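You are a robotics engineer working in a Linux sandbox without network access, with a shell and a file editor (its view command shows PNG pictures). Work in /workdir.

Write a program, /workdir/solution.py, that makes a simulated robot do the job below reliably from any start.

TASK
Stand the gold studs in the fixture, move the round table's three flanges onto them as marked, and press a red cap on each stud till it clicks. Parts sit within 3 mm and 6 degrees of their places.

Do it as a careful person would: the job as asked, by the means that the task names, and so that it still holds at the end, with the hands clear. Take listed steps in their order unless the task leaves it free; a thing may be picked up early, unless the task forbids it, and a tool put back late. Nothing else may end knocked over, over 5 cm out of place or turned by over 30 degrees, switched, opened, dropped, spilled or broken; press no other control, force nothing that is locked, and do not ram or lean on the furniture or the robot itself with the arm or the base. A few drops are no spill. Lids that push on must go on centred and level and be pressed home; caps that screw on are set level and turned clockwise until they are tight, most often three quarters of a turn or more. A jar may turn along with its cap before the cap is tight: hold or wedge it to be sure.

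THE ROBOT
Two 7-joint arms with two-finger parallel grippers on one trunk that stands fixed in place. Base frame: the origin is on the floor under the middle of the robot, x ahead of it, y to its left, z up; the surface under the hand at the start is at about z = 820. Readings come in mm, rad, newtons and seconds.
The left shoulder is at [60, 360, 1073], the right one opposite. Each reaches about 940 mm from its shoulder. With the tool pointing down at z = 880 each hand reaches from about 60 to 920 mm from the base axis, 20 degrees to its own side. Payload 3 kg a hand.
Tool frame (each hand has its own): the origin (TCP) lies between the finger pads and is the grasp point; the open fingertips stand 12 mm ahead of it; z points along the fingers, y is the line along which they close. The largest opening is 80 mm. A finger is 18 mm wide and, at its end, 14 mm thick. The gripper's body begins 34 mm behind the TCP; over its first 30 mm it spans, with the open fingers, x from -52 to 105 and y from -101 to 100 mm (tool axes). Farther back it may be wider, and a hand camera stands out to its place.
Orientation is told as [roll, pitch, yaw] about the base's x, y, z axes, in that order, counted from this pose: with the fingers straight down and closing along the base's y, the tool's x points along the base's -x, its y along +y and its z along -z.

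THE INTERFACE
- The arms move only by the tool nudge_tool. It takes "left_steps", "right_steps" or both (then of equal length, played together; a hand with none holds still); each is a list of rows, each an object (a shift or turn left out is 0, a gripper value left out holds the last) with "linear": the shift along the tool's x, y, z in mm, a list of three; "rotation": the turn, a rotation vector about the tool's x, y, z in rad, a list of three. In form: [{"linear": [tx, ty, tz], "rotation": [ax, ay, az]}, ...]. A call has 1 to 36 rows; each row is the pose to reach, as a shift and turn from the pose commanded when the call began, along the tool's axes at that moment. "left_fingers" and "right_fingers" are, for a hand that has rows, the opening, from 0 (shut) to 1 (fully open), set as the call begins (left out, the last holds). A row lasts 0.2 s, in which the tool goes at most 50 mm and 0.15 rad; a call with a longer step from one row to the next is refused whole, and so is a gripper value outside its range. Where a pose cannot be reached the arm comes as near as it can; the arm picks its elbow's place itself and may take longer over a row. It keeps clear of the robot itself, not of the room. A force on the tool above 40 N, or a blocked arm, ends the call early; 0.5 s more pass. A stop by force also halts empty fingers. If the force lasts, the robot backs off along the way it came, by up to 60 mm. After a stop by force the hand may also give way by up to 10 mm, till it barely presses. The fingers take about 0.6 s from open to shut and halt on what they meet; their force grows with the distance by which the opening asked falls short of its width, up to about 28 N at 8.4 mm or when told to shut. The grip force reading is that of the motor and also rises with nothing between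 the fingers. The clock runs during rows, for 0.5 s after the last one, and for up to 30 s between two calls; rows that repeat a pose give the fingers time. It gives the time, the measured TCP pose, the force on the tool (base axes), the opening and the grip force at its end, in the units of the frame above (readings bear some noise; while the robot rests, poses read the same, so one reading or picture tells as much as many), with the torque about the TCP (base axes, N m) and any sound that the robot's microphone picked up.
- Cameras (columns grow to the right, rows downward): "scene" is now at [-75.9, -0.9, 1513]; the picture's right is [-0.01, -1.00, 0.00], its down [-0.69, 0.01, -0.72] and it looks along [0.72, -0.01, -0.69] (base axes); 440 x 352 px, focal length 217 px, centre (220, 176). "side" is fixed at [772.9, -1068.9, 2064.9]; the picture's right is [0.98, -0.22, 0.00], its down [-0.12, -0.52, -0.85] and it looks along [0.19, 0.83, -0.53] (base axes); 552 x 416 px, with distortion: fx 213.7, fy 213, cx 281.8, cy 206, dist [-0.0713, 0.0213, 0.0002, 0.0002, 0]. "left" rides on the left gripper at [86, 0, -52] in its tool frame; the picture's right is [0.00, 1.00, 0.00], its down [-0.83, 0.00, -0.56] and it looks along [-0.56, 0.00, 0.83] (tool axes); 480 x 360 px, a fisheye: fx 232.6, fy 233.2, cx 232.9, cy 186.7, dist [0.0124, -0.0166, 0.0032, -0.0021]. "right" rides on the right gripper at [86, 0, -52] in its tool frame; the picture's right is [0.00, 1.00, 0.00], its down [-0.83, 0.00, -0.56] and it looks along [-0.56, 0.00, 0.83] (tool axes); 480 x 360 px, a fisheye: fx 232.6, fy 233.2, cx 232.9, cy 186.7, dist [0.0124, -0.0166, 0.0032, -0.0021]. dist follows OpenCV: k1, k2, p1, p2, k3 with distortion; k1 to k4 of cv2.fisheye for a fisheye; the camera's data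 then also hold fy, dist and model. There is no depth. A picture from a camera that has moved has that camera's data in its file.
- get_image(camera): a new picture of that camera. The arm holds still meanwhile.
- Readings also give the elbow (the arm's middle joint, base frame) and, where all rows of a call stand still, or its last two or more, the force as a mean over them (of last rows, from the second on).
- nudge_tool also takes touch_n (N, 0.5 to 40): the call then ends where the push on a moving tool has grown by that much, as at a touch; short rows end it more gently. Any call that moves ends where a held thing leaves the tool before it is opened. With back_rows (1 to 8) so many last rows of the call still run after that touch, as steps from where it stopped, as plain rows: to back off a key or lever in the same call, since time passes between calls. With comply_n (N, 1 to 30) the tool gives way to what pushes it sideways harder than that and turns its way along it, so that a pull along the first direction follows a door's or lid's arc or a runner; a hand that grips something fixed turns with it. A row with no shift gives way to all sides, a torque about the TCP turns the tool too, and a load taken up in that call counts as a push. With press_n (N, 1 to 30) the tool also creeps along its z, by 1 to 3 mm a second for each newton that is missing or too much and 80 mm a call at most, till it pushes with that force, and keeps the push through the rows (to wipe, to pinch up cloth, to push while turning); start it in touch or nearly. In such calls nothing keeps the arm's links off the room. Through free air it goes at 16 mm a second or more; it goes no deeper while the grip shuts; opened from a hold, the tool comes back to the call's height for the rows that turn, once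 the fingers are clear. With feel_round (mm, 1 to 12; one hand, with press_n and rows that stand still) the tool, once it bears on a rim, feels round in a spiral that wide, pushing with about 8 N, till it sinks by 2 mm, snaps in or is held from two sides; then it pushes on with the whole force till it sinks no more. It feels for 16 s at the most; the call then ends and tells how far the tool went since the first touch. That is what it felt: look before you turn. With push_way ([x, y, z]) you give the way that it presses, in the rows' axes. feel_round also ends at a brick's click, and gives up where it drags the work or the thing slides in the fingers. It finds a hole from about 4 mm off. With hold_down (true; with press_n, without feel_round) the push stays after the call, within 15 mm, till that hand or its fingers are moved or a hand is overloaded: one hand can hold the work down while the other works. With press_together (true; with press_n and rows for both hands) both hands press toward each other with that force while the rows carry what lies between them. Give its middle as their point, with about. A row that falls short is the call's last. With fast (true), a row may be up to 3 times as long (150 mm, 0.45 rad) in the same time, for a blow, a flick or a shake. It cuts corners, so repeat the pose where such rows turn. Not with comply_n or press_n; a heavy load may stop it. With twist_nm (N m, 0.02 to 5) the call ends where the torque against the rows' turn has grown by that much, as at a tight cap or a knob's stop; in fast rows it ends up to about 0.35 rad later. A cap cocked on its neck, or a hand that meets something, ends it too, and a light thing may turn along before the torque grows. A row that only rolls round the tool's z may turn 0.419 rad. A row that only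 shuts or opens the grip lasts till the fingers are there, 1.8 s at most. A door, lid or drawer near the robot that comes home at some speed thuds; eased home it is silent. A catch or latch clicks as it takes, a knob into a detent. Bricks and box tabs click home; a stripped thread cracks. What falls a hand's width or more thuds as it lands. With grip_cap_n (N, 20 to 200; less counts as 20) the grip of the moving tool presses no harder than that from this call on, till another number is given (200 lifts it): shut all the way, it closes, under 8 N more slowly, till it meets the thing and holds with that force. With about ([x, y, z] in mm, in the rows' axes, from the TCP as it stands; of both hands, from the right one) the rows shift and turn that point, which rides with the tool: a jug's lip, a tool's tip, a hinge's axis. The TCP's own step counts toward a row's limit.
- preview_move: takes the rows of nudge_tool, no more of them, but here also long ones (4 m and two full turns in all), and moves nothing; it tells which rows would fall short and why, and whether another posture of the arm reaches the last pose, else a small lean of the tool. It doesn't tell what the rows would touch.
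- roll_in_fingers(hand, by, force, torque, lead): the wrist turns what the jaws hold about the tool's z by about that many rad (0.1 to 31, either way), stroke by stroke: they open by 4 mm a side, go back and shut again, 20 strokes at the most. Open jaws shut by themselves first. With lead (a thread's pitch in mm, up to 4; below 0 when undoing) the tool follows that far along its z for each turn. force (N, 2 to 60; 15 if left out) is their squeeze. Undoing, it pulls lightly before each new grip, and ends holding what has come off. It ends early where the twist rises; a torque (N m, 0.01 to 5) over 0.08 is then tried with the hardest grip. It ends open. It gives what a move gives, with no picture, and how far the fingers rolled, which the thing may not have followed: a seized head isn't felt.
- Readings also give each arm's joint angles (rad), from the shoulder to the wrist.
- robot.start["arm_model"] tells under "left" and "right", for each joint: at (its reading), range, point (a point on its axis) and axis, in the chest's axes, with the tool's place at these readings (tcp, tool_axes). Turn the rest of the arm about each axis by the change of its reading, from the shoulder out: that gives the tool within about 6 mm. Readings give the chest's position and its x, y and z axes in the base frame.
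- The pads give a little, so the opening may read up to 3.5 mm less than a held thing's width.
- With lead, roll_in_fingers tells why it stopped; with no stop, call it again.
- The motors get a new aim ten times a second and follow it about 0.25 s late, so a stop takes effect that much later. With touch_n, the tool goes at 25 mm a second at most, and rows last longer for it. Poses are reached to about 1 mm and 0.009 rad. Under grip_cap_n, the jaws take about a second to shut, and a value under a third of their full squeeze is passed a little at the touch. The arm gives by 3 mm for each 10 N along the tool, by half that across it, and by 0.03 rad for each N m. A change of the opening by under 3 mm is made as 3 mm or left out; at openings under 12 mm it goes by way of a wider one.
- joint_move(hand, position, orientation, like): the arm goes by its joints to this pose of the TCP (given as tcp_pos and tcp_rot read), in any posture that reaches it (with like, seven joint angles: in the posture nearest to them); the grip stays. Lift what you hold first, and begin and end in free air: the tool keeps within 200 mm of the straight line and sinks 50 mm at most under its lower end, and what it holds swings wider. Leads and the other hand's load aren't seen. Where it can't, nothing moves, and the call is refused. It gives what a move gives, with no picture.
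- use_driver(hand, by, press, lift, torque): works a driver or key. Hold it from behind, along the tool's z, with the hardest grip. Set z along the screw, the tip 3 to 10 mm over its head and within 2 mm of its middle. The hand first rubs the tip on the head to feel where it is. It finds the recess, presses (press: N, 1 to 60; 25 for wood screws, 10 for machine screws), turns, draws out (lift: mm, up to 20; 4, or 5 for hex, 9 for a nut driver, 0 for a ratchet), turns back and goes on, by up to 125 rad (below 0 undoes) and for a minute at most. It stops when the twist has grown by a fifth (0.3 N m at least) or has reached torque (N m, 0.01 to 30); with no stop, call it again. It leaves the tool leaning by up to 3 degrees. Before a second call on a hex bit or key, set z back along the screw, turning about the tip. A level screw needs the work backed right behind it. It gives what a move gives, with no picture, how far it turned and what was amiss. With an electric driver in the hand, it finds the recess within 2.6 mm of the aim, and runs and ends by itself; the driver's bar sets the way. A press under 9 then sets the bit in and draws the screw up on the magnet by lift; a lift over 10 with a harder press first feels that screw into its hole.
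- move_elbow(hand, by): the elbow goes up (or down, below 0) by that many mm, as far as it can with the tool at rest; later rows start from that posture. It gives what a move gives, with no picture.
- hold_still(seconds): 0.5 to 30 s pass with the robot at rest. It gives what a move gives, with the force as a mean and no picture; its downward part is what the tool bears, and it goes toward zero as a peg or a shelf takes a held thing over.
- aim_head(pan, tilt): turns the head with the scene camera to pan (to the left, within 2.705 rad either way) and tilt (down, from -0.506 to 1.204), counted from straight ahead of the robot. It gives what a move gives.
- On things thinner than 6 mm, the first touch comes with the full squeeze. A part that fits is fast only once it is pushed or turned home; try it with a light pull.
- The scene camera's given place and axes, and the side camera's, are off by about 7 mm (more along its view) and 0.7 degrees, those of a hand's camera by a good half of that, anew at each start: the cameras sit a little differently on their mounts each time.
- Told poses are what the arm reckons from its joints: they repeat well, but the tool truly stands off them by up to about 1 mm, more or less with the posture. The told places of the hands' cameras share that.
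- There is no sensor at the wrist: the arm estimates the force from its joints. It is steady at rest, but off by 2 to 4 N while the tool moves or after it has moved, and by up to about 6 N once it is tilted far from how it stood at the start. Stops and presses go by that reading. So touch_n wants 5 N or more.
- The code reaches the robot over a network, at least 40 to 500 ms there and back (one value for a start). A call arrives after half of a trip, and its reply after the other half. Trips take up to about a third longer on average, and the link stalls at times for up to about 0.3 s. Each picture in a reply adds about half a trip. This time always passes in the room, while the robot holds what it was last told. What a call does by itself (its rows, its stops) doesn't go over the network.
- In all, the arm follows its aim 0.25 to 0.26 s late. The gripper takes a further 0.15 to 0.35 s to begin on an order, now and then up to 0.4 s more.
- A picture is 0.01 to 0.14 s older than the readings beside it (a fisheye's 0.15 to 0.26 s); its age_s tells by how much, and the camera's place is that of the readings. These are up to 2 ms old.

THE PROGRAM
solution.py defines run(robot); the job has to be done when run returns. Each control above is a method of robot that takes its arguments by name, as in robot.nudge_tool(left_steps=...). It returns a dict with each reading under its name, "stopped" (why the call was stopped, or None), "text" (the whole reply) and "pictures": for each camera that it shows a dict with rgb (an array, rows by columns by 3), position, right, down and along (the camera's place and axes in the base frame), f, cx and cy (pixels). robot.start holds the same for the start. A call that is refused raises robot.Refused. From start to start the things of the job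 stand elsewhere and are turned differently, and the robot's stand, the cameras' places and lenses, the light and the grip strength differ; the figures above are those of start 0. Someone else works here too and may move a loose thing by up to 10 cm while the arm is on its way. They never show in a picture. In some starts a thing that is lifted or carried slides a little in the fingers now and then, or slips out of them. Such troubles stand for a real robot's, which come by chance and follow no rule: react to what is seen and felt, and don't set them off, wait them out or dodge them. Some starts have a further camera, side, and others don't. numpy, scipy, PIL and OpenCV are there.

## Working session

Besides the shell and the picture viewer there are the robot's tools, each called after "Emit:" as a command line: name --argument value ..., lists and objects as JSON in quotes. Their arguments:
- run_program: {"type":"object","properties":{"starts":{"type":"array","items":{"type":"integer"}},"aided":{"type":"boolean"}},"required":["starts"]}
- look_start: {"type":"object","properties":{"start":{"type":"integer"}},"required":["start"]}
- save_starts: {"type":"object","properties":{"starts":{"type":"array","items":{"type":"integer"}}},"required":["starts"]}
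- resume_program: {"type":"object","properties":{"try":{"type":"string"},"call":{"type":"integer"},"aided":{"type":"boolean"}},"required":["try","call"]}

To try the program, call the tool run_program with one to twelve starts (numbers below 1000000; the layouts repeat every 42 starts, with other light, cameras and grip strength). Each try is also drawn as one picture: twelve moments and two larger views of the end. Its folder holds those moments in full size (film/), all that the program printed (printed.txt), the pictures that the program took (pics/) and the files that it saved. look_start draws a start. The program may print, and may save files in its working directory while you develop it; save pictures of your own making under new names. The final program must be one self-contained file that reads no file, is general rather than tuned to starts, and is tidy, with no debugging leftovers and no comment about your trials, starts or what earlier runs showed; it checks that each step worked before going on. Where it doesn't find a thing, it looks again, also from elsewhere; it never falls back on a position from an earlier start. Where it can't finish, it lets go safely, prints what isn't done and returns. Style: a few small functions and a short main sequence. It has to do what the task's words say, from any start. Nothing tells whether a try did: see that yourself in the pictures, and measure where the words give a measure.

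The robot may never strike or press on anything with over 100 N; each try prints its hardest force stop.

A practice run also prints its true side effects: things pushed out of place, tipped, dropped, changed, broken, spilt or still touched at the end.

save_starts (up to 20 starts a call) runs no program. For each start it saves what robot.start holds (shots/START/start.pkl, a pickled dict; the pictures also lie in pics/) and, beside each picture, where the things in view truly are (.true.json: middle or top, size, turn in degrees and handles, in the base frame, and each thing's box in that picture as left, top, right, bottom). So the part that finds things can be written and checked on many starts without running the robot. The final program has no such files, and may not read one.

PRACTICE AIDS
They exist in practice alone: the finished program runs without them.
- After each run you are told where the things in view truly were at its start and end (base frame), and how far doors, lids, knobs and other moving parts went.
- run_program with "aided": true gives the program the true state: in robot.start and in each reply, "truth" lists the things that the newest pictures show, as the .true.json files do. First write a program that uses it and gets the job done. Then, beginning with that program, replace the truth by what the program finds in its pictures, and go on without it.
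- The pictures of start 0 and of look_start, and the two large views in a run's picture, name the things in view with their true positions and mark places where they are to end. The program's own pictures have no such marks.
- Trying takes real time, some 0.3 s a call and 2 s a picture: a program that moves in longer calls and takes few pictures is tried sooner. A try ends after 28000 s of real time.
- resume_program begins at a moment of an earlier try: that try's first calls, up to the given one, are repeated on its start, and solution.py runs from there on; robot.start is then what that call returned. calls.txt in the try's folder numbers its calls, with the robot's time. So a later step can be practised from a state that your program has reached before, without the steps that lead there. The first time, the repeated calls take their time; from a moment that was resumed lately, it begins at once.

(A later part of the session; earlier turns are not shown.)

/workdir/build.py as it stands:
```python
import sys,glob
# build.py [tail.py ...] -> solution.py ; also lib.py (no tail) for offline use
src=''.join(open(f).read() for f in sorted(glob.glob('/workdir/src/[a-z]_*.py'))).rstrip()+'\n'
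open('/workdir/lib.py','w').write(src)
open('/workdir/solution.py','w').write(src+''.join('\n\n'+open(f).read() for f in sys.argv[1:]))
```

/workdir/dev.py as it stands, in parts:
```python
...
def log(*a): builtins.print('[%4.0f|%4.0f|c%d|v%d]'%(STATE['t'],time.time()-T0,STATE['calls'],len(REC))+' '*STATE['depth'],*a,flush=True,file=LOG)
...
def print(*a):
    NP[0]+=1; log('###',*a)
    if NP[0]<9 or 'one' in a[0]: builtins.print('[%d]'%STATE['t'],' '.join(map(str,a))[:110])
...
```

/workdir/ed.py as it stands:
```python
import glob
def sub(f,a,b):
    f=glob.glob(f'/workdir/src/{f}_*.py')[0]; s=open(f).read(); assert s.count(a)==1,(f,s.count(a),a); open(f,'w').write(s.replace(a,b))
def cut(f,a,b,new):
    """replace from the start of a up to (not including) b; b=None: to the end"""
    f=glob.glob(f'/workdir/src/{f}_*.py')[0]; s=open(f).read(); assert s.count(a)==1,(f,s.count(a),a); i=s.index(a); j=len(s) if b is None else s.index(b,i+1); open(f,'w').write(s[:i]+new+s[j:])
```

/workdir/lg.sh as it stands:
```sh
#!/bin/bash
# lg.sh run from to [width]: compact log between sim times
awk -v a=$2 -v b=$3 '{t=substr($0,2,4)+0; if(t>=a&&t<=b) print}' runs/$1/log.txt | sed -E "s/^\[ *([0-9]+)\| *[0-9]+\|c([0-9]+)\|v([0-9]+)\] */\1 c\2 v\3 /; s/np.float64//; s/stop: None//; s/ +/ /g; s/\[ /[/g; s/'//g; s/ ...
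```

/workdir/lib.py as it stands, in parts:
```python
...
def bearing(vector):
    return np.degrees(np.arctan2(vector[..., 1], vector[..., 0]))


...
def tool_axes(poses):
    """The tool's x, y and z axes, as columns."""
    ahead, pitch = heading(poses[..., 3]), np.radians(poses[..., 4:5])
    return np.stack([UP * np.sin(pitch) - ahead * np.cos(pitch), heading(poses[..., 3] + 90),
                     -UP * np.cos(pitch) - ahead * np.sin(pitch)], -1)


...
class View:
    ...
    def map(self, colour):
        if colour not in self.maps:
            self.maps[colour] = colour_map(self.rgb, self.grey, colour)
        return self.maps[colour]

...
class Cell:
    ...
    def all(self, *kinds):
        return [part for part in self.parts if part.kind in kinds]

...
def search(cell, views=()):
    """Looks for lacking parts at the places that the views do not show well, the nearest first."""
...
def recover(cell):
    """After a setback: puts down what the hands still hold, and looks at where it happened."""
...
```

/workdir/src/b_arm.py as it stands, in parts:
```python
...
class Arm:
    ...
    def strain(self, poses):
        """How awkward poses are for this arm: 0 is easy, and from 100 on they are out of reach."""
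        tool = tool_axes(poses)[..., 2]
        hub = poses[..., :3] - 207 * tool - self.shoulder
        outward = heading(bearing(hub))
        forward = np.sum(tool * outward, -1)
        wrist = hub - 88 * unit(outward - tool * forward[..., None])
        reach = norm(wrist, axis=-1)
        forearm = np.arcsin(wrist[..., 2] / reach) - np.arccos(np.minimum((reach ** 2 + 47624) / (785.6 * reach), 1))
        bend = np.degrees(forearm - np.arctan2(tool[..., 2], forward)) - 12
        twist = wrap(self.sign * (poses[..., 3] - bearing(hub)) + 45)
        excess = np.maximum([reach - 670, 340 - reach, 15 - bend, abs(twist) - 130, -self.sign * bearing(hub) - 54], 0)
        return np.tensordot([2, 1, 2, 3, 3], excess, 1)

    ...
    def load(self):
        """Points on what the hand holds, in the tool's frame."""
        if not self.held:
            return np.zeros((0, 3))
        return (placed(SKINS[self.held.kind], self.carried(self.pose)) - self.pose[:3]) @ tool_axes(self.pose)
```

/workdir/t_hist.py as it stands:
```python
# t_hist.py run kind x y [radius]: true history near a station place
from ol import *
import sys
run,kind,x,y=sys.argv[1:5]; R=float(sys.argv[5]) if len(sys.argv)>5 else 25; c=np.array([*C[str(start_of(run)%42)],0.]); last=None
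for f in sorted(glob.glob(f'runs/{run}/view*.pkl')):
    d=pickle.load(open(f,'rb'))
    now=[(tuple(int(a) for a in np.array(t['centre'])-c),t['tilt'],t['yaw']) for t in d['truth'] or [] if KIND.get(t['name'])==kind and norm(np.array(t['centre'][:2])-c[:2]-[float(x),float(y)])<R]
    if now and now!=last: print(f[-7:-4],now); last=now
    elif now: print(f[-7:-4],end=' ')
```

```bash
cd /workdir && cat t_show.py | head -20; for r in "98 615 745" "108 1040 1150" "124 725 1000"; do set -- $r; echo == $1; ./lg.sh 032_start$1 $2 $3 170 | grep -v "preview\|review\|look_round" | head -32; done
```

```text
# t_show.py run n,n,.. [kind] : crops of views with true outlines
from ol import *
import sys

def tparts(v):
    out=[]
    for t in v.truth or []:
        k=KIND.get(t['name'])
        if not k: continue
        ce=np.array(t['centre'],float)
        if k in FLANGES: pose=pose_at(ce,t['yaw'])
        elif k=='rake': pose=pose_at([*ce[:2],ce[2]-14],t['yaw'])
        elif t['tilt']<45: pose=pose_at(ce,0)
        elif k=='cap': pose=pose_at(ce,t['yaw']-90,-t['tilt'])
        else: pose=pose_at(ce,t['yaw']+90,-97)
        out.append(Part(k,pose))
    return out
if __name__=='__main__':
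    run=sys.argv[1]; ims=[]
    crop=tuple(map(int,sys.argv[3].split(','))) if len(sys.argv)>3 else (140,90,330,300)
== 98
616 c372 v53 confirm rake[-180.4 -938.9 823. 82.5 0. ] sup 0.75 0.72 err [1. 1.3 -14. ] tyaw -98.0 tilt 0
616 c372 v53 grasp right rake[-180.4 -938.9 823. 82.5 0. ] [642. -818.1 844. -82.8 0. ] 10.0 
619 c373 v53 nudge r {touch_n: 7} @ [-174.9 -893.1 843.6] F [-0.8 -0.2 -1.3] w 24.8 
621 c374 v53 nudge r {f: 0.0} @ [-174.8 -893. 843.7] F [0.1 0. -1.2] w 9.2 
622 c375 v53 set_aside right 
629 c378 v53 nudge r {} @ [-372.9 -180.6 929.6] F [0.6 -0.3 0.5] w 0.0 stop: stopped in row 12 (right hand): the held thing left the tool; the comm 
629 c378 v53 ### Setback: a rake has slipped out
629 c378 v53 recover 
640 c388 v55 tidy cap[-97.3 -293. 827. 94. -90. ] 2.4 
640 c388 v55 tidy stud[-88.4 -265.9 827.2 99.2 -97. ] 2.4 
640 c388 v55 tidy cap[-163.8 -175.4 827. 152.6 -90. ] 2.4 
640 c388 v55 tidy stud[-124.6 -73.6 838.5 0. 0. ] 2.4 
640 c388 v55 tidy cap[-97.3 -293. 827. 94. -90. ] 1.4 
640 c388 v55 tidy stud[-88.4 -265.9 827.2 99.2 -97. ] 1.4 
640 c388 v55 tidy cap[-163.8 -175.4 827. 152.6 -90. ] 1.4 
640 c388 v55 tidy stud[-124.6 -73.6 838.5 0. 0. ] 1.4 
640 c388 v55 shove cap[-97.3 -293. 827. 94. -90. ] 20 
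640 c388 v55 shove stud[-88.4 -265.9 827.2 99.2 -97. ] 20 
640 c388 v55 shove cap[-163.8 -175.4 827. 152.6 -90. ] 20 
640 c388 v55 shove stud[-124.6 -73.6 838.5 0. 0. ] 20 
640 c388 v55 rake_out cap[-97.3 -293. 827. 94. -90. ] 5 22 
640 c388 v55 rake_out stud[-88.4 -265.9 827.2 99.2 -97. ] 5 22 
640 c388 v55 rake_out cap[-163.8 -175.4 827. 152.6 -90. ] 5 22 
640 c388 v55 rake_out stud[-124.6 -73.6 838.5 0. 0. ] 5 22 
640 c388 v55 find_rake 
680 c404 v59 ### Setback: the spare flange was not found
680 c404 v59 recover 
692 c408 v59 SHORT right at [427.2 -95.9 941.6 -30.2 -0.2] goal [423.6 -95.7 944. -30. 0. ] rows 17 from [649.5 -773.4 914.9 -114.6 0.2] joints [1.58, -0.13, -0.97, 2.53,
700 c414 v61 tidy cap[-97.3 -293. 827. 94. -90. ] 2.4 
700 c414 v61 tidy stud[-88.4 -265.9 827.2 99.2 -97. ] 2.4 
700 c414 v61 tidy cap[-163.8 -175.4 827. 152.6 -90. ] 2.4 
700 c414 v61 tidy stud[-124.6 -73.6 838.5 0. 0. ] 2.4 
== 108
1040 c704 v95 nudge r {touch_n: 7} @ [-316.3 -386.7 844.1] F [-0.5 0.7 -1.9] w 23.8 
1041 c705 v95 nudge r {f: 0.0} @ [-316.6 -387. 843.4] F [0.2 0.1 -1.3] w 9.1 
1042 c706 v95 nudge r {} @ [-316.3 -386.2 886.7] F [-1.4 -0.3 -1.5] w 0.0 stop: stopped in row 4 (right hand): the held thing left the tool; the comma 
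1043 c707 v95 ### Setback: a rake has slipped out
1043 c707 v95 recover 
1053 c717 v97 return_rake 
1053 c717 v97 find_rake 
1062 c725 v99 return_rake 
1068 c728 v99 nudge r {f: (0.31)} @ [-297.5 -390.7 930.7] F [-2. 3. -0.5] w 25.0 
1070 c731 v100 confirm rake[-318.8 -349.2 823. 118.2 0. ] sup 1.00 1.32 err [0.3 -0. -14. ] tyaw -63.0 tilt 0
1070 c731 v100 grasp right rake[-318.8 -349.2 823. 118.2 0. ] [468.1 -164.6 844. -2.5 0. ] 10.0 
1073 c732 v100 nudge r {touch_n: 7} @ [-296.9 -389.9 844. ] F [-0.9 1.2 -0.4] w 25.0 
1074 c733 v100 nudge r {f: 0.0} @ [-296.9 -390. 844.1] F [-0.9 0.5 0.2] w 9.1 
1080 c736 v100 nudge r {} @ [-212.8 -847.2 920.2] F [0.4 1.3 -2. ] w 0.0 stop: stopped in row 15 (right hand): the held thing left the tool; the comm 
1080 c736 v100 SHORT right at [551.4 -621.6 920.2 -30.3 -0.3] goal [577.4 -760. 930.7 -38.7 -0.1] rows 19 from [472.6 -196.5 888.2 -4.6 -0.1] joints [-0.79, 0.24, 0.3, 2.
1080 c736 v100 ### Setback: a rake has slipped out
1080 c736 v100 recover 
1089 c746 v102 return_rake 
1089 c746 v102 find_rake 
1100 c754 v104 return_rake 
1106 c757 v104 nudge r {f: (0.31)} @ [-404. -273.8 931.1] F [-0.3 -0.3 -1.8] w 25.0 
1108 c760 v105 ### Setback: a rake is not where it was
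1108 c760 v105 recover 
1119 c770 v107 return_rake 
1119 c770 v107 find_rake 
1145 c786 v111 ### Setback: the spare flange was not found
1145 c786 v111 recover 
== 124
726 c470 v63 nudge r {f: (0.31)} @ [-343.8 -325.8 930.8] F [2.5 -1.9 -0.8] w 24.8 
728 c473 v64 confirm rake[-336.7 -280.7 823. 261. 0. ] sup 0.93 1.10 err [-0.2 0.2 -14. ] tyaw 81.0 tilt 0
728 c473 v64 grasp right rake[-336.7 -280.7 823. 261. 0. ] [471.6 -51.2 844. -68.3 45. ] 10.0 
731 c474 v64 nudge r {touch_n: 7} @ [-344.4 -326.7 844.4] F [2.2 -1.2 1.3] w 24.8 
732 c475 v64 nudge r {f: 0.0} @ [-344.3 -326.7 844.6] F [2.2 -0.8 3.4] w 8.9 
746 c481 v64 sweep right [-295.6 97.2 862.5 193. 45. ] [-196.1 13.6 862.5 193. 45. ] [-196.1 13.6 855.5 193. 45. ] [-196.2 -106.4 855.5 193. 45. ] rise 0.0 grip [12.6 23.
751 c482 v64 nudge r {touch_n: 9} @ [-296.5 96.7 865.1] F [1.6 -0.9 4.9] w 8.9 
757 c483 v64 nudge r {touch_n: 9} @ [-196.3 12.5 858.4] F [-0.8 2. -1.1] w 8.9 
758 c484 v64 nudge r {touch_n: 9} @ [-196.8 12.1 855.4] F [0.1 -1.2 -0.6] w 8.9 
763 c485 v64 nudge r {touch_n: 9} @ [-196.7 -107.4 856.2] F [0.1 1.1 -2.1] w 8.9 
768 c488 v64 nudge r {} @ [-212.2 31. 857.8] F [4.2 -0.8 -1.4] w 8.9 stop: stopped in row 6 (right hand): the force on the tool passed its limit 
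768 c488 v64 SHORT right at [603.6 306.9 857.8 191.9 45.4] goal [519.3 372.5 865.1 193. 45.9] rows 11 from [609.4 296.1 858.5 193.1 44.1] joints [0.94, 1.11, -0.01, 1.04,
769 c489 v64 nudge r {} @ [-257.4 65.6 863.1] F [0.2 0.2 1.8] w 0.0 stop: stopped in row 5 (right hand): the held thing left the tool; the comma 
769 c489 v64 SHORT right at [558.4 341.4 863.1 192.6 45.6] goal [519.3 372.5 865.1 193. 45.9] rows 9 from [594.2 314.2 858.6 192. 45.4] joints [1.01, 1.11, -0.0, 1.02, -1
772 c490 v64 ### Setback: a rake has slipped out
772 c490 v64 recover 
775 c493 v64 SHORT right at [520.7 371.5 961.4 193.1 45.3] goal [520.6 150. 1010. 193. 45.3] rows 8 from [520.6 371.8 981.2 193. 45.3] joints [1.05, 0.98, 0.06, 1.01, -0.
785 c502 v66 tidy stud[-85.8 -120.7 838.5 0. 0. ] 2.4 
785 c502 v66 tidy stud[-114.3 -37.7 838.5 0. 0. ] 2.4 
785 c502 v66 tidy stud[-85.8 -120.7 838.5 0. 0. ] 1.4 
785 c502 v66 tidy stud[-114.3 -37.7 838.5 0. 0. ] 1.4 
785 c502 v66 shove stud[-85.8 -120.7 838.5 0. 0. ] 20 
785 c502 v66 shove stud[-114.3 -37.7 838.5 0. 0. ] 20 
785 c502 v66 rake_out stud[-85.8 -120.7 838.5 0. 0. ] 5 22 
785 c502 v66 rake_out stud[-114.3 -37.7 838.5 0. 0. ] 5 22 
785 c502 v66 find_rake 
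800 c510 v68 rake_out stud[-85.8 -120.7 838.5 0. 0. ] 2 22 
809 c513 v68 nudge l {f: (0.31)} @ [-251.9 -320. 930.6] F [-0.8 -0.5 1. ] w 25.1 
811 c516 v69 confirm rake[-206.5 -300.5 823. 210.5 0. ] sup 0.46 0.43 
811 c516 v69 rake_out stud[-114.3 -37.7 838.5 0. 0. ] 2 22 
811 c516 v69 tidy stud[-85.8 -120.7 838.5 0. 0. ] 0.3 
811 c516 v69 tidy stud[-114.3 -37.7 838.5 0. 0. ] 0.3 
```

```bash
cd /workdir && for r in "100 380 645" "122 560 640" "115 700 735"; do set -- $r; echo == $1; ./lg.sh 032_start$1 $2 $3 170 | grep -v "preview\|review\|look_round\|2.4 $\|1.4 $\|0.3 $\| 22 $\| 20 $\|999" | tail -n 26; done
```

```text
== 100
563 c351 v51 grasp right rake[-338.7 -235.6 823. 74.7 0. ] [538.4 33.9 844. 120.2 45. ] 10.0 
567 c352 v51 nudge r {touch_n: 7} @ [-326.1 -192.3 844. ] F [-1.2 -1.1 1.1] w 24.1 
568 c353 v51 nudge r {f: 0.0} @ [-326.1 -192.2 844.1] F [-0.8 -0.7 1.2] w 8.9 
572 c356 v51 sweep right [-284.1 85. 862.5 186. 45. ] [-196.7 11.8 862.5 186. 45. ] [-184.5 1.5 849.5 186. 45. ] [-196.9 -69.4 849.5 186. 45. ] rise 0.0 grip [7.3 32.9 37
576 c357 v51 nudge r {touch_n: 9} @ [-283.9 85. 863.4] F [-0.7 2.5 -2.2] w 8.9 
582 c358 v51 nudge r {touch_n: 9} @ [-196.5 11.6 861.9] F [-1.7 1.1 -3.1] w 8.9 
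584 c359 v51 nudge r {touch_n: 9} @ [-184.1 0.5 850.3] F [-1.3 2.3 -2. ] w 8.9 
587 c360 v51 nudge r {touch_n: 9} @ [-196.8 -69.8 849. ] F [-0.7 2.6 -2.7] w 8.9 
595 c364 v51 set_aside right 
602 c368 v51 nudge r {touch_n: 6} @ [-327. -192.4 844.1] F [-0.6 -0.9 0.8] w 8.9 
604 c369 v51 nudge r {f: 0.3} @ [-327. -192.7 843.1] F [-0.2 0.3 0.3] w 23.9 
606 c372 v52 confirm rake[-339.2 -235.5 823. 75.2 0. ] sup 0.88 0.97 err [0.7 0.6 -14. ] tyaw -105.0 tilt 0
606 c372 v52 find_again stud[-127.8 -76.5 838.5 0. 0. ] [716.4 197.7 828.5 321. 0. ] [703.9 126.7 828.5 321. 0. ] 
619 c383 v54 nudge r {f: (0.31)} @ [-144. -149. 935.9] F [0. 0.2 -0.4] w 23.9 
622 c386 v55 confirm stud[-137.8 -142.3 838.5 0. 0. ] sup 1.00 0.85 err [1.2 1.8 0.5] tyaw -174.0 tilt 0
622 c386 v55 grasp right stud[-137.8 -142.3 838.5 0. 0. ] [721. 77.6 849.1 40. -12. ] 10.0 
625 c387 v55 nudge r {touch_n: 7} @ [-143.3 -147.8 848.9] F [-1. 0.2 2.7] w 23.9 
626 c388 v55 nudge r {f: 0.0} @ [-143.3 -147.8 848.8] F [-0.7 0.4 2.7] w 8.5 
628 c389 v55 set_aside right 
637 c393 v55 nudge r {touch_n: 6} @ [-423.3 -460.3 848.7] F [-0.3 -1.5 0.9] w 8.5 
638 c394 v55 nudge r {f: 0.29} @ [-423.1 -460.1 847.5] F [-0.7 -1.3 0.9] w 23.5 
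641 c397 v56 confirm stud[-428.8 -456.4 838.5 150.1 0. ] sup 1.00 0.84 err [-1. 0.8 0.5] tyaw -64.0 tilt 0
641 c397 v56 roll cap[-107.5 -200.2 832.8 83.7 -90. ] 
641 c397 v56 tidy cap[-107.5 -200.2 832.8 83.7 -90. ] -2.2 
641 c397 v56 ### Setback: a cap is out of reach
641 c397 v56 recover 
== 122
563 c364 v51 nudge l {f: 0.0} @ [-84.6 -243. 930.5] F [0.7 0.8 -0.9] w 0.0 
565 c367 v52 confirm cap[-87.5 -211.8 827. 16.3 -90. ] sup 1.00 0.94 err [0.3 -0.2 0. ] tyaw 106.0 tilt 90
565 c367 v52 sweep left [-83.2 -242.6 842.5 -135. 16. ] [-83.2 -214.6 842.5 -135. 16. ] rise 0 grip 
568 c368 v52 nudge l {touch_n: 9} @ [-82.9 -243.1 842.1] F [0.1 0.6 -0.2] w 0.0 
570 c369 v52 nudge l {touch_n: 9} @ [-83. -215.7 846.2] F [-1. -0.3 -0.5] w 0.0 stop: stopped in row 6 (left hand): the force on the tool changed by as much 
573 c371 v52 find_again cap[-87.5 -211.8 827. 16.3 -90. ] [831.5 82. 842.5 -135. 16. ] [831.5 110. 842.5 -135. 16. ] 
596 c385 v54 nudge l {f: 1.0} @ [-104.3 -188.9 925.5] F [0.5 0.4 -3.2] w 79.9 
598 c388 v55 confirm cap[-86.6 -204.1 827. 12.6 -90. ] sup 0.47 0.94 err [0.1 -0.4 0. ] tyaw 104.0 tilt 90
598 c388 v55 sweep left [-104.1 -188.6 839.5 -135. 16. ] [-116.1 -167.9 839.5 -135. 16. ] rise 0 grip 
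600 c389 v55 nudge l {touch_n: 9} @ [-104.7 -188.6 839.5] F [-0.1 2.8 -1.1] w 79.9 
602 c390 v55 nudge l {touch_n: 9} @ [-115.8 -168.2 840. ] F [-0.3 1.9 -2.7] w 79.9 
605 c392 v55 find_again cap[-86.6 -204.1 827. 12.6 -90. ] [810.7 136. 839.5 -135. 16. ] [798.7 156.8 839.5 -135. 16. ] 
622 c404 v57 nudge l {f: (0.54)} @ [-100.5 -190.5 924.8] F [1.8 0.1 -1.7] w 42.9 
624 c407 v58 confirm cap[-92.1 -182.4 829.4 -0.7 -80.4] sup 0.07 0.32 err [337.7 -186.8 -2.6] tyaw -75.0 tilt 0
624 c407 v58 grasp left cap[-92.1 -182.4 829.4 -0.7 -80.4] [820.5 140.1 838.6 -135.7 22. ] 28.0 
628 c408 v58 nudge l {touch_n: 7} @ [-94.5 -185. 838.8] F [0.7 2.2 -1.9] w 42.9 
629 c409 v58 nudge l {f: 0.0} @ [-94.1 -182.1 839.6] F [-0.3 7.3 1.4] w 0.0 
630 c410 v58 nudge l {f: (0.54)} @ [-93.8 -185.2 838.8] F [1.6 0.8 -1.4] w 42.9 
632 c411 v58 ### Setback: the fingers missed a cap
632 c411 v58 recover 
== 115
704 c434 v61 nudge l {touch_n: 6} @ [-426. 219.4 839. ] F [-0.1 0.1 1.7] w 13.0 stop: stopped in row 13 (left hand): the force on the tool changed by as muc 
706 c435 v61 nudge l {f: 0.35} @ [-426. 219.5 839. ] F [-0.3 0. 1.3] w 28.0 
709 c438 v62 confirm cap[-428.4 224.5 832. 300.1 0. ] sup 1.00 0.67 err [0.5 0.8 0. ] tyaw -47.0 tilt 0
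715 c441 v62 nudge l {f: (0.54)} @ [-87. -201. 921.9] F [1. 0.6 0.6] w 43.0 
717 c444 v63 confirm cap[-84.2 -197.7 827. 127.3 -90. ] sup 0.00 0.00 err [346.9 -3.4 -5. ] tyaw -104.0 tilt 0
717 c444 v63 grasp left cap[-84.2 -197.7 827. 127.3 -90. ] [784.6 133.3 836.8 -127.7 12. ] 28.0 
721 c445 v63 nudge l {touch_n: 7} @ [-80.1 -193.4 837. ] F [1.2 0.3 1.5] w 43.0 
722 c446 v63 nudge l {f: 0.0} @ [-79.8 -192.8 836.9] F [0.9 0.9 2. ] w 24.4 
724 c447 v63 set_aside left 
726 c449 v63 nudge l {} @ [-123.5 -180.2 923.9] F [2. 0.9 1.3] w 0.0 stop: stopped in row 5 (left hand): the held thing left the tool; the comman 
726 c449 v63 SHORT left at [741.5 145.9 923.9 -115.5 12.1] goal [474. 290.7 923.3 -30. 11.9] rows 16 from [778.3 126.8 900.5 -127.4 11.9] joints [-0.36, 0.97, 1.03, 1.45,
726 c449 v63 ### Setback: a cap has slipped out
726 c449 v63 recover 
```

```bash
cd /workdir && cat > t_x.py <<'E'
import glob,re
from lib import *
rows=[]
for f in glob.glob('runs/03[12]_*/log.txt'):
    L=open(f).read().split('\n')
    for i,l in enumerate(L):
        m=re.search(r'SHORT (\w+) at \[(.*?)\] goal \[(.*?)\] rows (\d+).*joints \[(.*?)\]',l)
        if m and 'stop: stopped' not in L[i-1]:
            a,g=(np.array(x.split(),float) for x in (m[2],m[3])); s=1 if m[1]=='left' else -1
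            hub=a[:3]-207*tool_axes(a)[:,2]-[60,360*s,1073]
            rows.append((round(-s*bearing(hub)),round(norm(hub[:2])),round(hub[2]),m[1][0],round(norm(a[:3]-g[:3])),round(norm(a[3:]-g[3:])),a.round().tolist(),m[5]))
for r in sorted(rows)[::max(1,len(rows)//45)]: print(*r)
print(len(rows))
E
python t_x.py
```

```text
-30 422 43 l 5 0 [427.0, 623.0, 916.0, -90.0, 15.0] -0.63, -0.05, 0.02, 2.63, -0.5, 0.46, -1.74
-12 526 26 l 8 0 [574.0, 470.0, 892.0, -90.0, 0.0] 0.51, 0.29, -0.71, 2.3, 0.31, 0.65, -2.0
-9 420 20 l 6 0 [475.0, 425.0, 886.0, 0.0, 0.0] -0.18, -0.02, 0.02, 2.66, 0.01, 0.5, -0.17
-7 666 76 l 10 0 [720.0, 441.0, 942.0, -150.0, -0.0] -0.21, 0.49, 0.09, 1.73, -0.03, 0.92, -2.73
7 518 22 l 5 0 [574.0, 300.0, 888.0, -180.0, -0.0] 0.56, 0.23, -0.44, 2.33, 0.17, 0.61, -3.14
7 520 23 l 4 0 [576.0, 300.0, 889.0, 0.0, 0.0] -1.67, -1.02, 1.71, 2.23, 1.19, 1.14, -0.63
8 622 22 l 5 0 [676.0, 276.0, 888.0, -180.0, -0.0] -0.3, 0.51, 0.47, 1.93, -0.32, 0.78, -2.79
9 571 23 l 4 0 [625.0, 275.0, 889.0, -0.0, 0.0] -0.13, 0.34, 0.28, 2.14, -0.15, 0.68, 0.25
15 532 22 l 8 0 [573.0, 222.0, 888.0, -120.0, -1.0] -1.67, -0.68, 1.91, 2.22, 0.89, 0.88, -2.42
19 650 22 l 5 0 [676.0, 151.0, 888.0, -180.0, 0.0] -0.07, 0.58, 0.44, 1.81, -0.32, 0.82, -2.6
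20 603 22 l 4 0 [626.0, 151.0, 888.0, -180.0, 0.0] -0.45, 0.6, 0.86, 1.99, -0.61, 0.83, -2.39
24 736 36 r 5 0 [778.0, -34.0, 909.0, 30.0, -15.0] 0.17, 0.84, 0.35, 1.35, -0.32, 0.75, 0.06
24 746 90 r 4 0 [788.0, -32.0, 963.0, 30.0, -15.0] 0.16, 0.81, 0.37, 1.25, -0.3, 0.87, 0.03
26 797 88 r 4 0 [864.0, -58.0, 982.0, -30.0, -30.0] 0.34, 1.13, 0.26, 0.64, -0.72, 1.14, 1.17
26 798 89 r 4 0 [865.0, -58.0, 982.0, -30.0, -30.0] 0.35, 1.16, 0.25, 0.6, -0.71, 1.16, 1.15
28 753 59 r 5 0 [825.0, -11.0, 953.0, 175.0, 30.0] -0.05, 1.12, 0.94, 1.11, -1.34, 1.0, -2.04
29 700 21 l 6 0 [675.0, 26.0, 887.0, 0.0, 0.0] 0.55, 0.67, -0.06, 1.57, 0.05, 0.9, 0.47
31 657 23 l 4 1 [625.0, 26.0, 889.0, -0.0, 0.0] 0.29, 0.56, 0.27, 1.79, -0.2, 0.82, 0.65
36 452 76 r 4 0 [427.0, -96.0, 942.0, -30.0, -0.0] 1.58, -0.13, -0.97, 2.53, -0.18, 0.7, 1.28
54 608 86 r 4 0 [331.0, 181.0, 979.0, 150.0, -30.0] 0.78, 0.31, 0.22, 1.94, 0.55, 1.01, -1.95
56 756 72 l 4 0 [482.0, -268.0, 938.0, 15.0, -0.0] 0.63, 0.89, 0.56, 1.18, -0.46, 1.2, 1.45
58 604 -20 l 5 0 [526.0, -88.0, 928.0, -156.0, 53.0] 0.43, 0.55, 0.6, 1.9, -1.43, 1.21, -0.89
58 703 37 r 8 1 [378.0, 235.0, 910.0, 1.0, 16.0] 0.47, 0.78, 0.72, 1.54, -0.28, 1.13, 1.18
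59 731 71 l 4 0 [440.0, -264.0, 937.0, -120.0, -0.0] 0.43, 0.93, 0.89, 1.34, -0.72, 1.22, -0.73
61 741 71 r 4 0 [415.0, 291.0, 937.0, 60.0, -0.0] 0.62, 0.86, 0.66, 1.3, -0.53, 1.16, 0.28
63 657 83 r 4 1 [327.0, 274.0, 956.0, 120.0, -15.0] 0.58, 0.56, 0.63, 1.76, -0.15, 0.77, -0.89
64 745 105 r 165 0 [384.0, 310.0, 971.0, 30.0, 0.0] 1.11, 0.73, 0.01, 1.25, -0.0, 1.17, 0.6
64 745 121 l 16 0 [439.0, -335.0, 994.0, -30.0, -15.0] 0.69, 0.85, 0.64, 1.2, -0.71, 1.07, 0.88
65 739 107 r 7 1 [426.0, 402.0, 1003.0, 60.0, -31.0] 0.67, 0.94, 0.72, 1.19, -0.86, 0.71, 0.48
65 747 98 l 46 0 [374.0, -318.0, 964.0, -90.0, 0.0] 0.6, 0.94, 0.87, 1.21, -0.7, 1.29, -0.13
66 767 34 r 227 0 [521.0, 372.0, 961.0, 193.0, 45.0] 1.05, 0.98, 0.06, 1.01, -0.93, 0.79, -1.74
67 733 108 l 9 0 [396.0, -406.0, 1002.0, -60.0, -30.0] 0.88, 0.81, 0.4, 1.26, -0.55, 0.63, 0.41
67 749 63 l 4 0 [356.0, -327.0, 929.0, -30.0, 0.0] 0.7, 0.92, 0.72, 1.24, -0.59, 1.19, 0.91
69 722 64 l 4 0 [298.0, -358.0, 937.0, -120.0, -15.0] 0.73, 0.82, 0.65, 1.42, -0.33, 0.87, -0.72
71 728 103 l 184 0 [294.0, -329.0, 969.0, -150.0, 0.0] 0.52, 1.06, 1.2, 1.31, -0.98, 1.39, -0.94
71 746 68 l 4 0 [354.0, -436.0, 962.0, -60.0, -30.0] 0.77, 1.02, 0.74, 1.15, -0.99, 0.74, 0.63
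71 747 109 l 7 0 [355.0, -436.0, 1003.0, -60.0, -30.0] 0.77, 0.98, 0.76, 1.13, -0.95, 0.8, 0.6
72 710 123 l 169 0 [275.0, -317.0, 989.0, -90.0, -0.0] 0.76, 0.69, 0.67, 1.44, -0.44, 1.17, -0.08
72 758 92 r 216 0 [298.0, 360.0, 958.0, 180.0, -0.0] 0.83, 0.92, 0.71, 1.14, -0.57, 1.27, -1.65
75 742 133 l 254 0 [282.0, -404.0, 1006.0, -60.0, -16.0] 0.63, 1.15, 1.28, 1.17, -1.24, 1.28, 0.7
40
```

```bash
cd /workdir && python - <<'E'
from ed import *
sub('b','-self.sign * bearing(hub) - 54], 0)\n        return np.tensordot([2, 1, 2, 3, 3], excess, 1)','-self.sign * hub[..., 1] - 590], 0)\n        return np.tensordot([2, 1, 2, 3, 1.5], excess, 1)')
E
python build.py dev.py; cat t_pt.py | head -30; python t_hist.py 032_start100 cap -107 -200 25 | tail -12;  python t_hist.py 032_start122 cap -90 -190 30 | tail -12; python - <<'E'
import json
A=json.load(open('/workdir/all_truth.json'))
print([(t['name'][:5],round(t['centre'][0]-865),round(t['centre'][1]-225),t['centre'][2],t['yaw'],t['tilt']) for t in A['16'] if 'cap' in t['name']])
E
```

```text
# t_pt.py run x,y,z [half px] : crops of the nearest views round a station point
from t_show import *
import sys
run=sys.argv[1]; P=np.array(list(map(float,sys.argv[2].split(','))))
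h=int(sys.argv[3]) if len(sys.argv)>3 else 50
cx=np.array(C[str(start_of(run)%42)] if isinstance(C,dict) else C[start_of(run)%42]); S=Station(np.r_[cx[:2],0],0); Q=S.point(*P)
L=[]
for f in sorted(glob.glob(f'runs/{run}/view*.pkl'))[16:]:
    v=loadview(f)
    if norm(v.eye-Q)>300: continue
    v.furnish(S.prisms())
    if np.isfinite(v.sample('light',Q[None]))[0] and all(unit(v.eye-Q)@unit(w.eye-Q)<0.98 for w in L): L.append(v)
L=sorted(L,key=lambda v:norm(v.eye-Q))[:8]; ims=[]
for v in L:
    u,w=v.project(Q).astype(int); u=np.clip(u,h,480-h); w=np.clip(w,h,360-h)
    ims.append(dots(v,[(Q[None],(0,0,255))],360/(2*h),(u-h,w-h,u+h,w+h),v.name[-7:-4]+' %s'%S.local(v.eye).astype(int)))
sheet(ims,4)
044 [((-104, -203, 827), 90, 3.0)]
045 046 047 048 049 050 051 052 053 054 055 056 057 058 059 060 061 062 063 064 065 002 [((-88, -212, 827), 90, 106.0)]
004 005 006 007 011 012 013 015 029 040 044 045 051 052 [((-87, -204, 827), 90, 104.0)]
053 054 055 [((-92, -183, 827), 90, 93.0)]
056 [('red t', -220, -546, 827.0, -160.0, 90), ('red t', -93, -223, 827.0, -14.0, 90), ('red t', -328, -115, 827.0, 156.0, 90), ('red t', -275, -541, 827.0, 62.0, 90), ('red t', -171, -399, 827.0, 51.0, 90), ('red t', -135, -581, 827.0, -76.0, 90)]
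```

```bash
cd /workdir && python t_pt.py 032_start100 -104,-203,827 45; cp v/m1.png v/a.png; python t_pt.py 032_start122 -92,-183,827 45; python -c "
import cv2,numpy as np
a,b=cv2.imread('v/a.png'),cv2.imread('v/m1.png'); w=max(a.shape[1],b.shape[1])
cv2.imwrite('v/m1.png',np.vstack([cv2.copyMakeBorder(i,0,0,0,w-i.shape[1],0) for i in (a[:720],b[:360])]))"; ./lg.sh 032_start100 380 560 200 | grep "cap\[-[19]" | grep -v "tidy\|shove \|rake_out" | cut -c1-200 | tail
```

```text
479 c297 v43 confirm cap[-93.2 -223.5 827. 79.2 -90. ] sup 1.00 0.83 err [-0.2 -0.5 0. ] tyaw -14.0 tilt 90
487 c301 v43 find_again cap[-93.2 -223.5 827. 79.2 -90. ] [799.7 -67. 842.5 210. 16. ] [799.7 -27. 842.5 210. 16. ] 
506 c312 v45 review 2 lacking [] brass[-78.6 -134.8 892.4 147. 0. ] blue[-127.5 -0.1 892.1 89.5 0. ] stud[-213. -378. 844.5 0. 0. ] stud[-127.8 -76.5 838.5 0. 0. ] cap[-107.5 -200.2 832.8 83.7 -90. ]
```

View /workdir/v/m1.png

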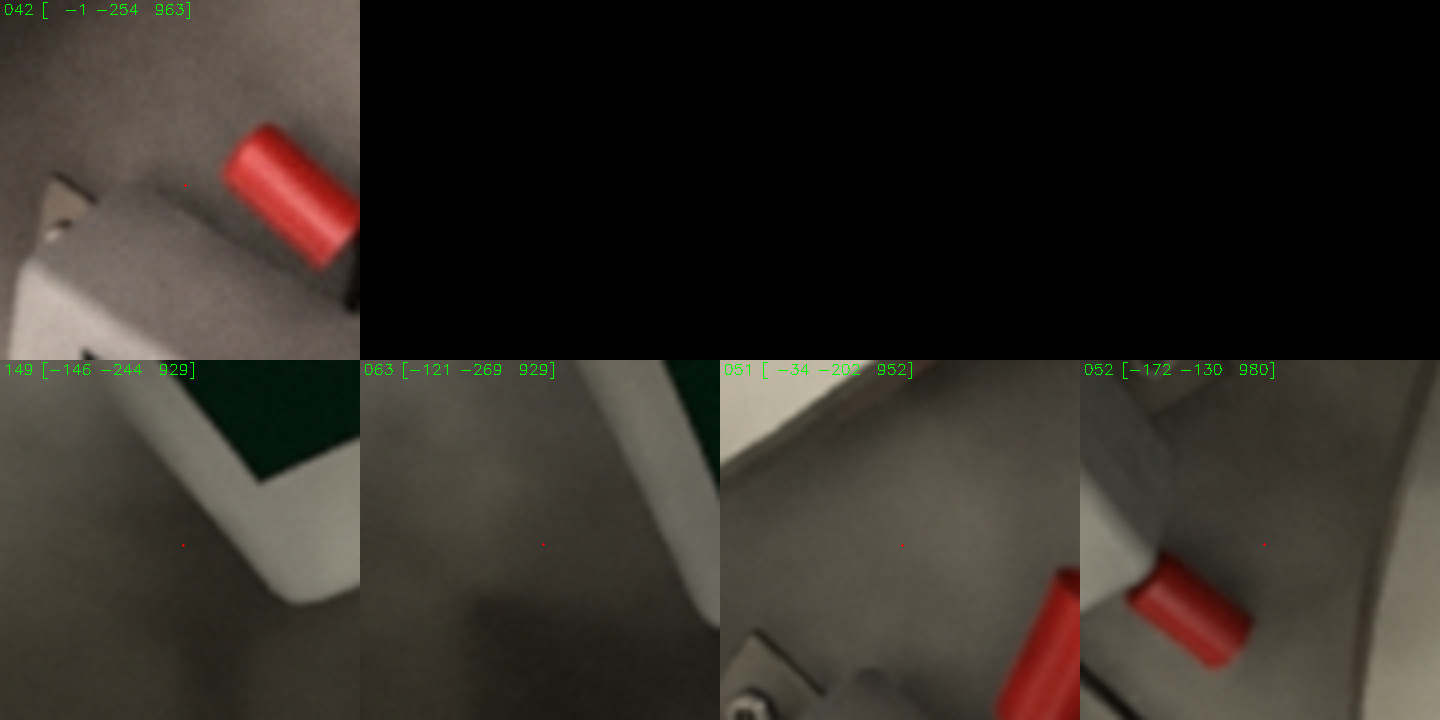

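```bash
cd /workdir && cat > t_x.py <<'E'
import glob,re,pickle,json,numpy as np
C=json.load(open('centres.json'))
K={'stud':'gold stud','cap':'red thread cap','brass':'brass flange','copper':'copper flange','blue':'blue flange','rake':'bare studded flange'}
for d in sorted(glob.glob('runs/032_start*')):
    L=open(d+'/log.txt').read().split('\n'); c=np.array(C[str(int(d.split('start')[1])%42)]+[0])
    for i,l in enumerate(L):
        m=re.search(r'\|v(\d+)\].*a (\w+) has slipped',l)
        if m:
            st=next((x for x in L[i:i-6:-1] if 'left the tool' in x),''); pos=re.search(r'@ \[(.*?)\]',st)
            n=int(m[1]); T=lambda ks:[t for k in ks for f in glob.glob(d+'/view%03d.pkl'%k) for t in pickle.load(open(f,'rb'))['truth'] or [] if t['name']==K[m[2]]]
            old=[np.array(t['centre']) for t in T(range(max(n-40,0),n))]; new={}
            for t in T(range(n,n+10)):
                if all(np.linalg.norm(np.array(t['centre'])-o)>4 for o in old): new[tuple(np.round((np.array(t['centre'])-c)/5))]=((np.array(t['centre'])-c).astype(int).tolist(),t['tilt'])
            print(d[14:],m[2],pos and np.array(pos[1].split(),float).astype(int),'->',list(new.values())[:1])
E
python t_x.py; python t_pt.py 032_start101 -171,99,856 70; cp v/m1.png v/a.png; python t_pt.py 032_start96 -204,38,834 70; python -c "
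import cv2,numpy as np
a,b=cv2.imread('v/a.png'),cv2.imread('v/m1.png'); print(a.shape,b.shape)"
```

```text
101 stud [-238  167  937] -> [([-234, 111, 854], 0)]
101 stud [-306  -77  888] -> [([-370, -103, 827], 98)]
101 blue [-321 -191  926] -> [([-307, -208, 823], 180)]
101 brass [-272  131  902] -> [([-171, 99, 856], 96)]
105 brass [  38 -132  935] -> [([53, -90, 893], 4)]
108 stud [-384 -280  886] -> [([-385, -251, 827], 98)]
108 rake [-186 -987  887] -> [([-181, -946, 837], 0)]
108 rake [-316 -386  886] -> [([-319, -349, 837], 0)]
108 rake [-212 -847  920] -> [([-232, -745, 837], 0)]
114 cap [-427   62  919] -> [([-411, 21, 827], 90)]
114 stud [-152 -445  933] -> [([-127, -480, 838], 0)]
114 cap [-374 -207  915] -> [([-304, -156, 827], 90)]
114 rake [-296 -150  944] -> [([-294, -166, 846], 13)]
114 stud [-125 -178  886] -> [([-112, -166, 838], 0)]
114 stud [-402  123  928] -> [([-348, 107, 827], 98)]
114 stud [-285   54  888] -> [([-325, 37, 827], 98)]
114 stud [-404  191  920] -> [([-424, 191, 827], 98)]
114 brass [-167  -77  936] -> [([-99, -97, 891], 0)]
114 brass [-388  -58  903] -> [([-404, -96, 823], 0)]
115 cap [-435 -200  925] -> [([-407, -152, 827], 90)]
115 cap [-123 -180  923] -> [([-14, -208, 827], 90)]
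124 rake [-257   65  863] -> [([-162, 36, 839], 3)]
96 cap [-337 -412  864] -> [([-311, -407, 832], 0)]
96 copper [  8 167 942] -> [([-340, -323, 823], 0)]
96 copper [-314 -176  903] -> [([-295, -188, 828], 3)]
96 blue [-267  -99  887] -> [([-239, -100, 839], 0)]
96 copper [-267   24  902] -> [([-205, 41, 834], 19)]
98 cap [-420 -191  840] -> [([-442, -192, 827], 90)]
98 rake [-372 -180  929] -> [([-343, -220, 837], 0)]
(720, 1440, 3) (720, 1440, 3)
```

```bash
cd /workdir
cat > t_x.py <<'E'
import glob,re,collections
T=collections.defaultdict(lambda:collections.Counter())
for d in sorted(glob.glob('runs/029_start*')+glob.glob('runs/032_start*')):
    L=open(d+'/log.txt').read().split('\n'); idx=[i for i,l in enumerate(L) if re.search(r'\] *grasp ',l)]+[len(L)]
    for i,j in zip(idx,idx[1:]):
        m=re.search(r'grasp +(\w+) (\w+)\[(.*?)\] +\[(.*?)\] (\S+)',L[i]); p=list(map(float,m[3].split())); g=list(map(float,m[4].split()))
        if m[2] not in('cap','stud'): continue
        sl=abs((g[3]-p[3]+90)%180-90); ly=45<abs(p[4])<135
        key=(m[2],'ly slant%02d'%(round(sl/22.5)*22.5) if ly else 'st', 'tip' if abs(g[4]+30)<.1 else 'p0' if g[4]==0 else 'p')
        nxt=next((k for k in range(i+1,j) if re.search(r'\] *(tidy|seat_stud|cap_stud|lay_flange|shove|rake_out|recover|inspect)',L[k])),j)
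        s=[l for l in L[i:nxt] if 'Setback' in l]
        T[key][s[0].split('Setback: ')[1][:22] if s else 'ok']+=1
        if s and 'slipped' not in s[0]: print(d[5:],L[i][1:5],m[2],p,g[3:],m[5],s[0].split('Setback: ')[1], re.search(r'sup.*',L[i-1])[0][:50] if 'sup' in L[i-1] else '')
for k in sorted(T): print(k,dict(T[k]))
E
python t_x.py
```

```text
029_start14 1053 cap [-163.2, -175.6, 827.0, 148.7, -90.0] [73.7, -6.0] 28.0 the hand met something on its way to a cap sup 0.00 0.00 err [-0.6 -0.3  0. ] tyaw -120.0 til
029_start14 1083 cap [-162.9, -175.8, 827.0, 150.3, -90.0] [75.3, -6.0] 28.0 the hand met something on its way to a cap sup 0.00 0.00 err [-0.2 -0.5  0. ] tyaw -120.0 til
029_start14 1115 cap [-164.8, -175.0, 827.0, 149.6, -90.0] [74.6, -6.0] 28.0 the hand met something on its way to a cap sup 0.00 0.00 err [-2.1  0.3  0. ] tyaw -120.0 til
029_start14 1144 cap [-164.8, -175.0, 827.0, 149.6, -90.0] [74.6, -6.0] 28.0 the hand met something on its way to a cap sup 0.00 0.00 err [-2.1  0.3  0. ] tyaw -120.0 til
029_start14 1178 cap [-163.3, -176.0, 827.0, 148.8, -90.0] [73.8, -6.0] 28.0 the hand met something on its way to a cap sup 0.00 0.00 err [-0.6 -0.6  0. ] tyaw -120.0 til
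029_start14 1212 cap [-162.9, -176.1, 827.0, 150.4, -90.0] [75.4, -6.0] 28.0 the hand met something on its way to a cap sup 0.00 0.00 err [-0.2 -0.8  0. ] tyaw -120.0 til
029_start14 1273 cap [-163.5, -176.1, 827.0, 150.4, -90.0] [-103.9, 6.0] 28.0 the hand met something on its way to a cap sup 1.00 0.85 err [-0.8 -0.8  0. ] tyaw -120.0 til
029_start14 1310 cap [-163.5, -176.1, 827.0, 150.4, -90.0] [75.4, -6.0] 28.0 the hand met something on its way to a cap sup 0.00 0.00 err [-0.8 -0.8  0. ] tyaw -120.0 til
032_start108  507 cap [-225.8, -326.2, 835.0, 120.0, -91.0] [100.5, 0.0] 24.0 the hand met something on its way to a cap sup 1.00 0.90 err [ 0.3 -0.1  1. ] tyaw 104.0 tilt
032_start115  172 cap [-125.9, -542.4, 827.0, 205.9, -90.0] [24.4, 0.0] 14.0 the fingers missed a cap sup 1.00 0.97 err [0.1 0.7 0. ] tyaw -65.0 tilt 90
032_start122  624 cap [-92.1, -182.4, 829.4, -0.7, -80.4] [-135.7, 22.0] 28.0 the fingers missed a cap sup 0.07 0.32 err [ 337.7 -186.8   -2.6] tyaw -75.
('cap', 'ly slant00', 'p') {'ok': 52, 'a cap has slipped out': 1}
('cap', 'ly slant00', 'p0') {'ok': 71, 'the fingers missed a c': 1}
('cap', 'ly slant00', 'tip') {'ok': 91, 'a cap has slipped out': 3}
('cap', 'ly slant22', 'p') {'ok': 14}
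('cap', 'ly slant22', 'p0') {'the hand met something': 1, 'ok': 2}
('cap', 'ly slant45', 'p') {'ok': 1, 'the fingers missed a c': 1}
('cap', 'ly slant67', 'p') {'ok': 4, 'the hand met something': 8, 'a cap has slipped out': 1}
('cap', 'ly slant67', 'p0') {'ok': 3}
('cap', 'ly slant90', 'p') {'ok': 4}
('cap', 'ly slant90', 'p0') {'ok': 5, 'a cap has slipped out': 1}
('cap', 'st', 'p0') {'ok': 30}
('stud', 'ly slant00', 'p') {'ok': 2}
('stud', 'ly slant00', 'p0') {'ok': 6}
('stud', 'ly slant00', 'tip') {'ok': 15}
('stud', 'ly slant22', 'p') {'ok': 3}
('stud', 'ly slant90', 'p') {'ok': 3}
('stud', 'ly slant90', 'p0') {'ok': 1}
('stud', 'st', 'p') {'ok': 25, 'a stud has slipped out': 3}
('stud', 'st', 'p0') {'ok': 108, 'a stud has slipped out': 8}
```

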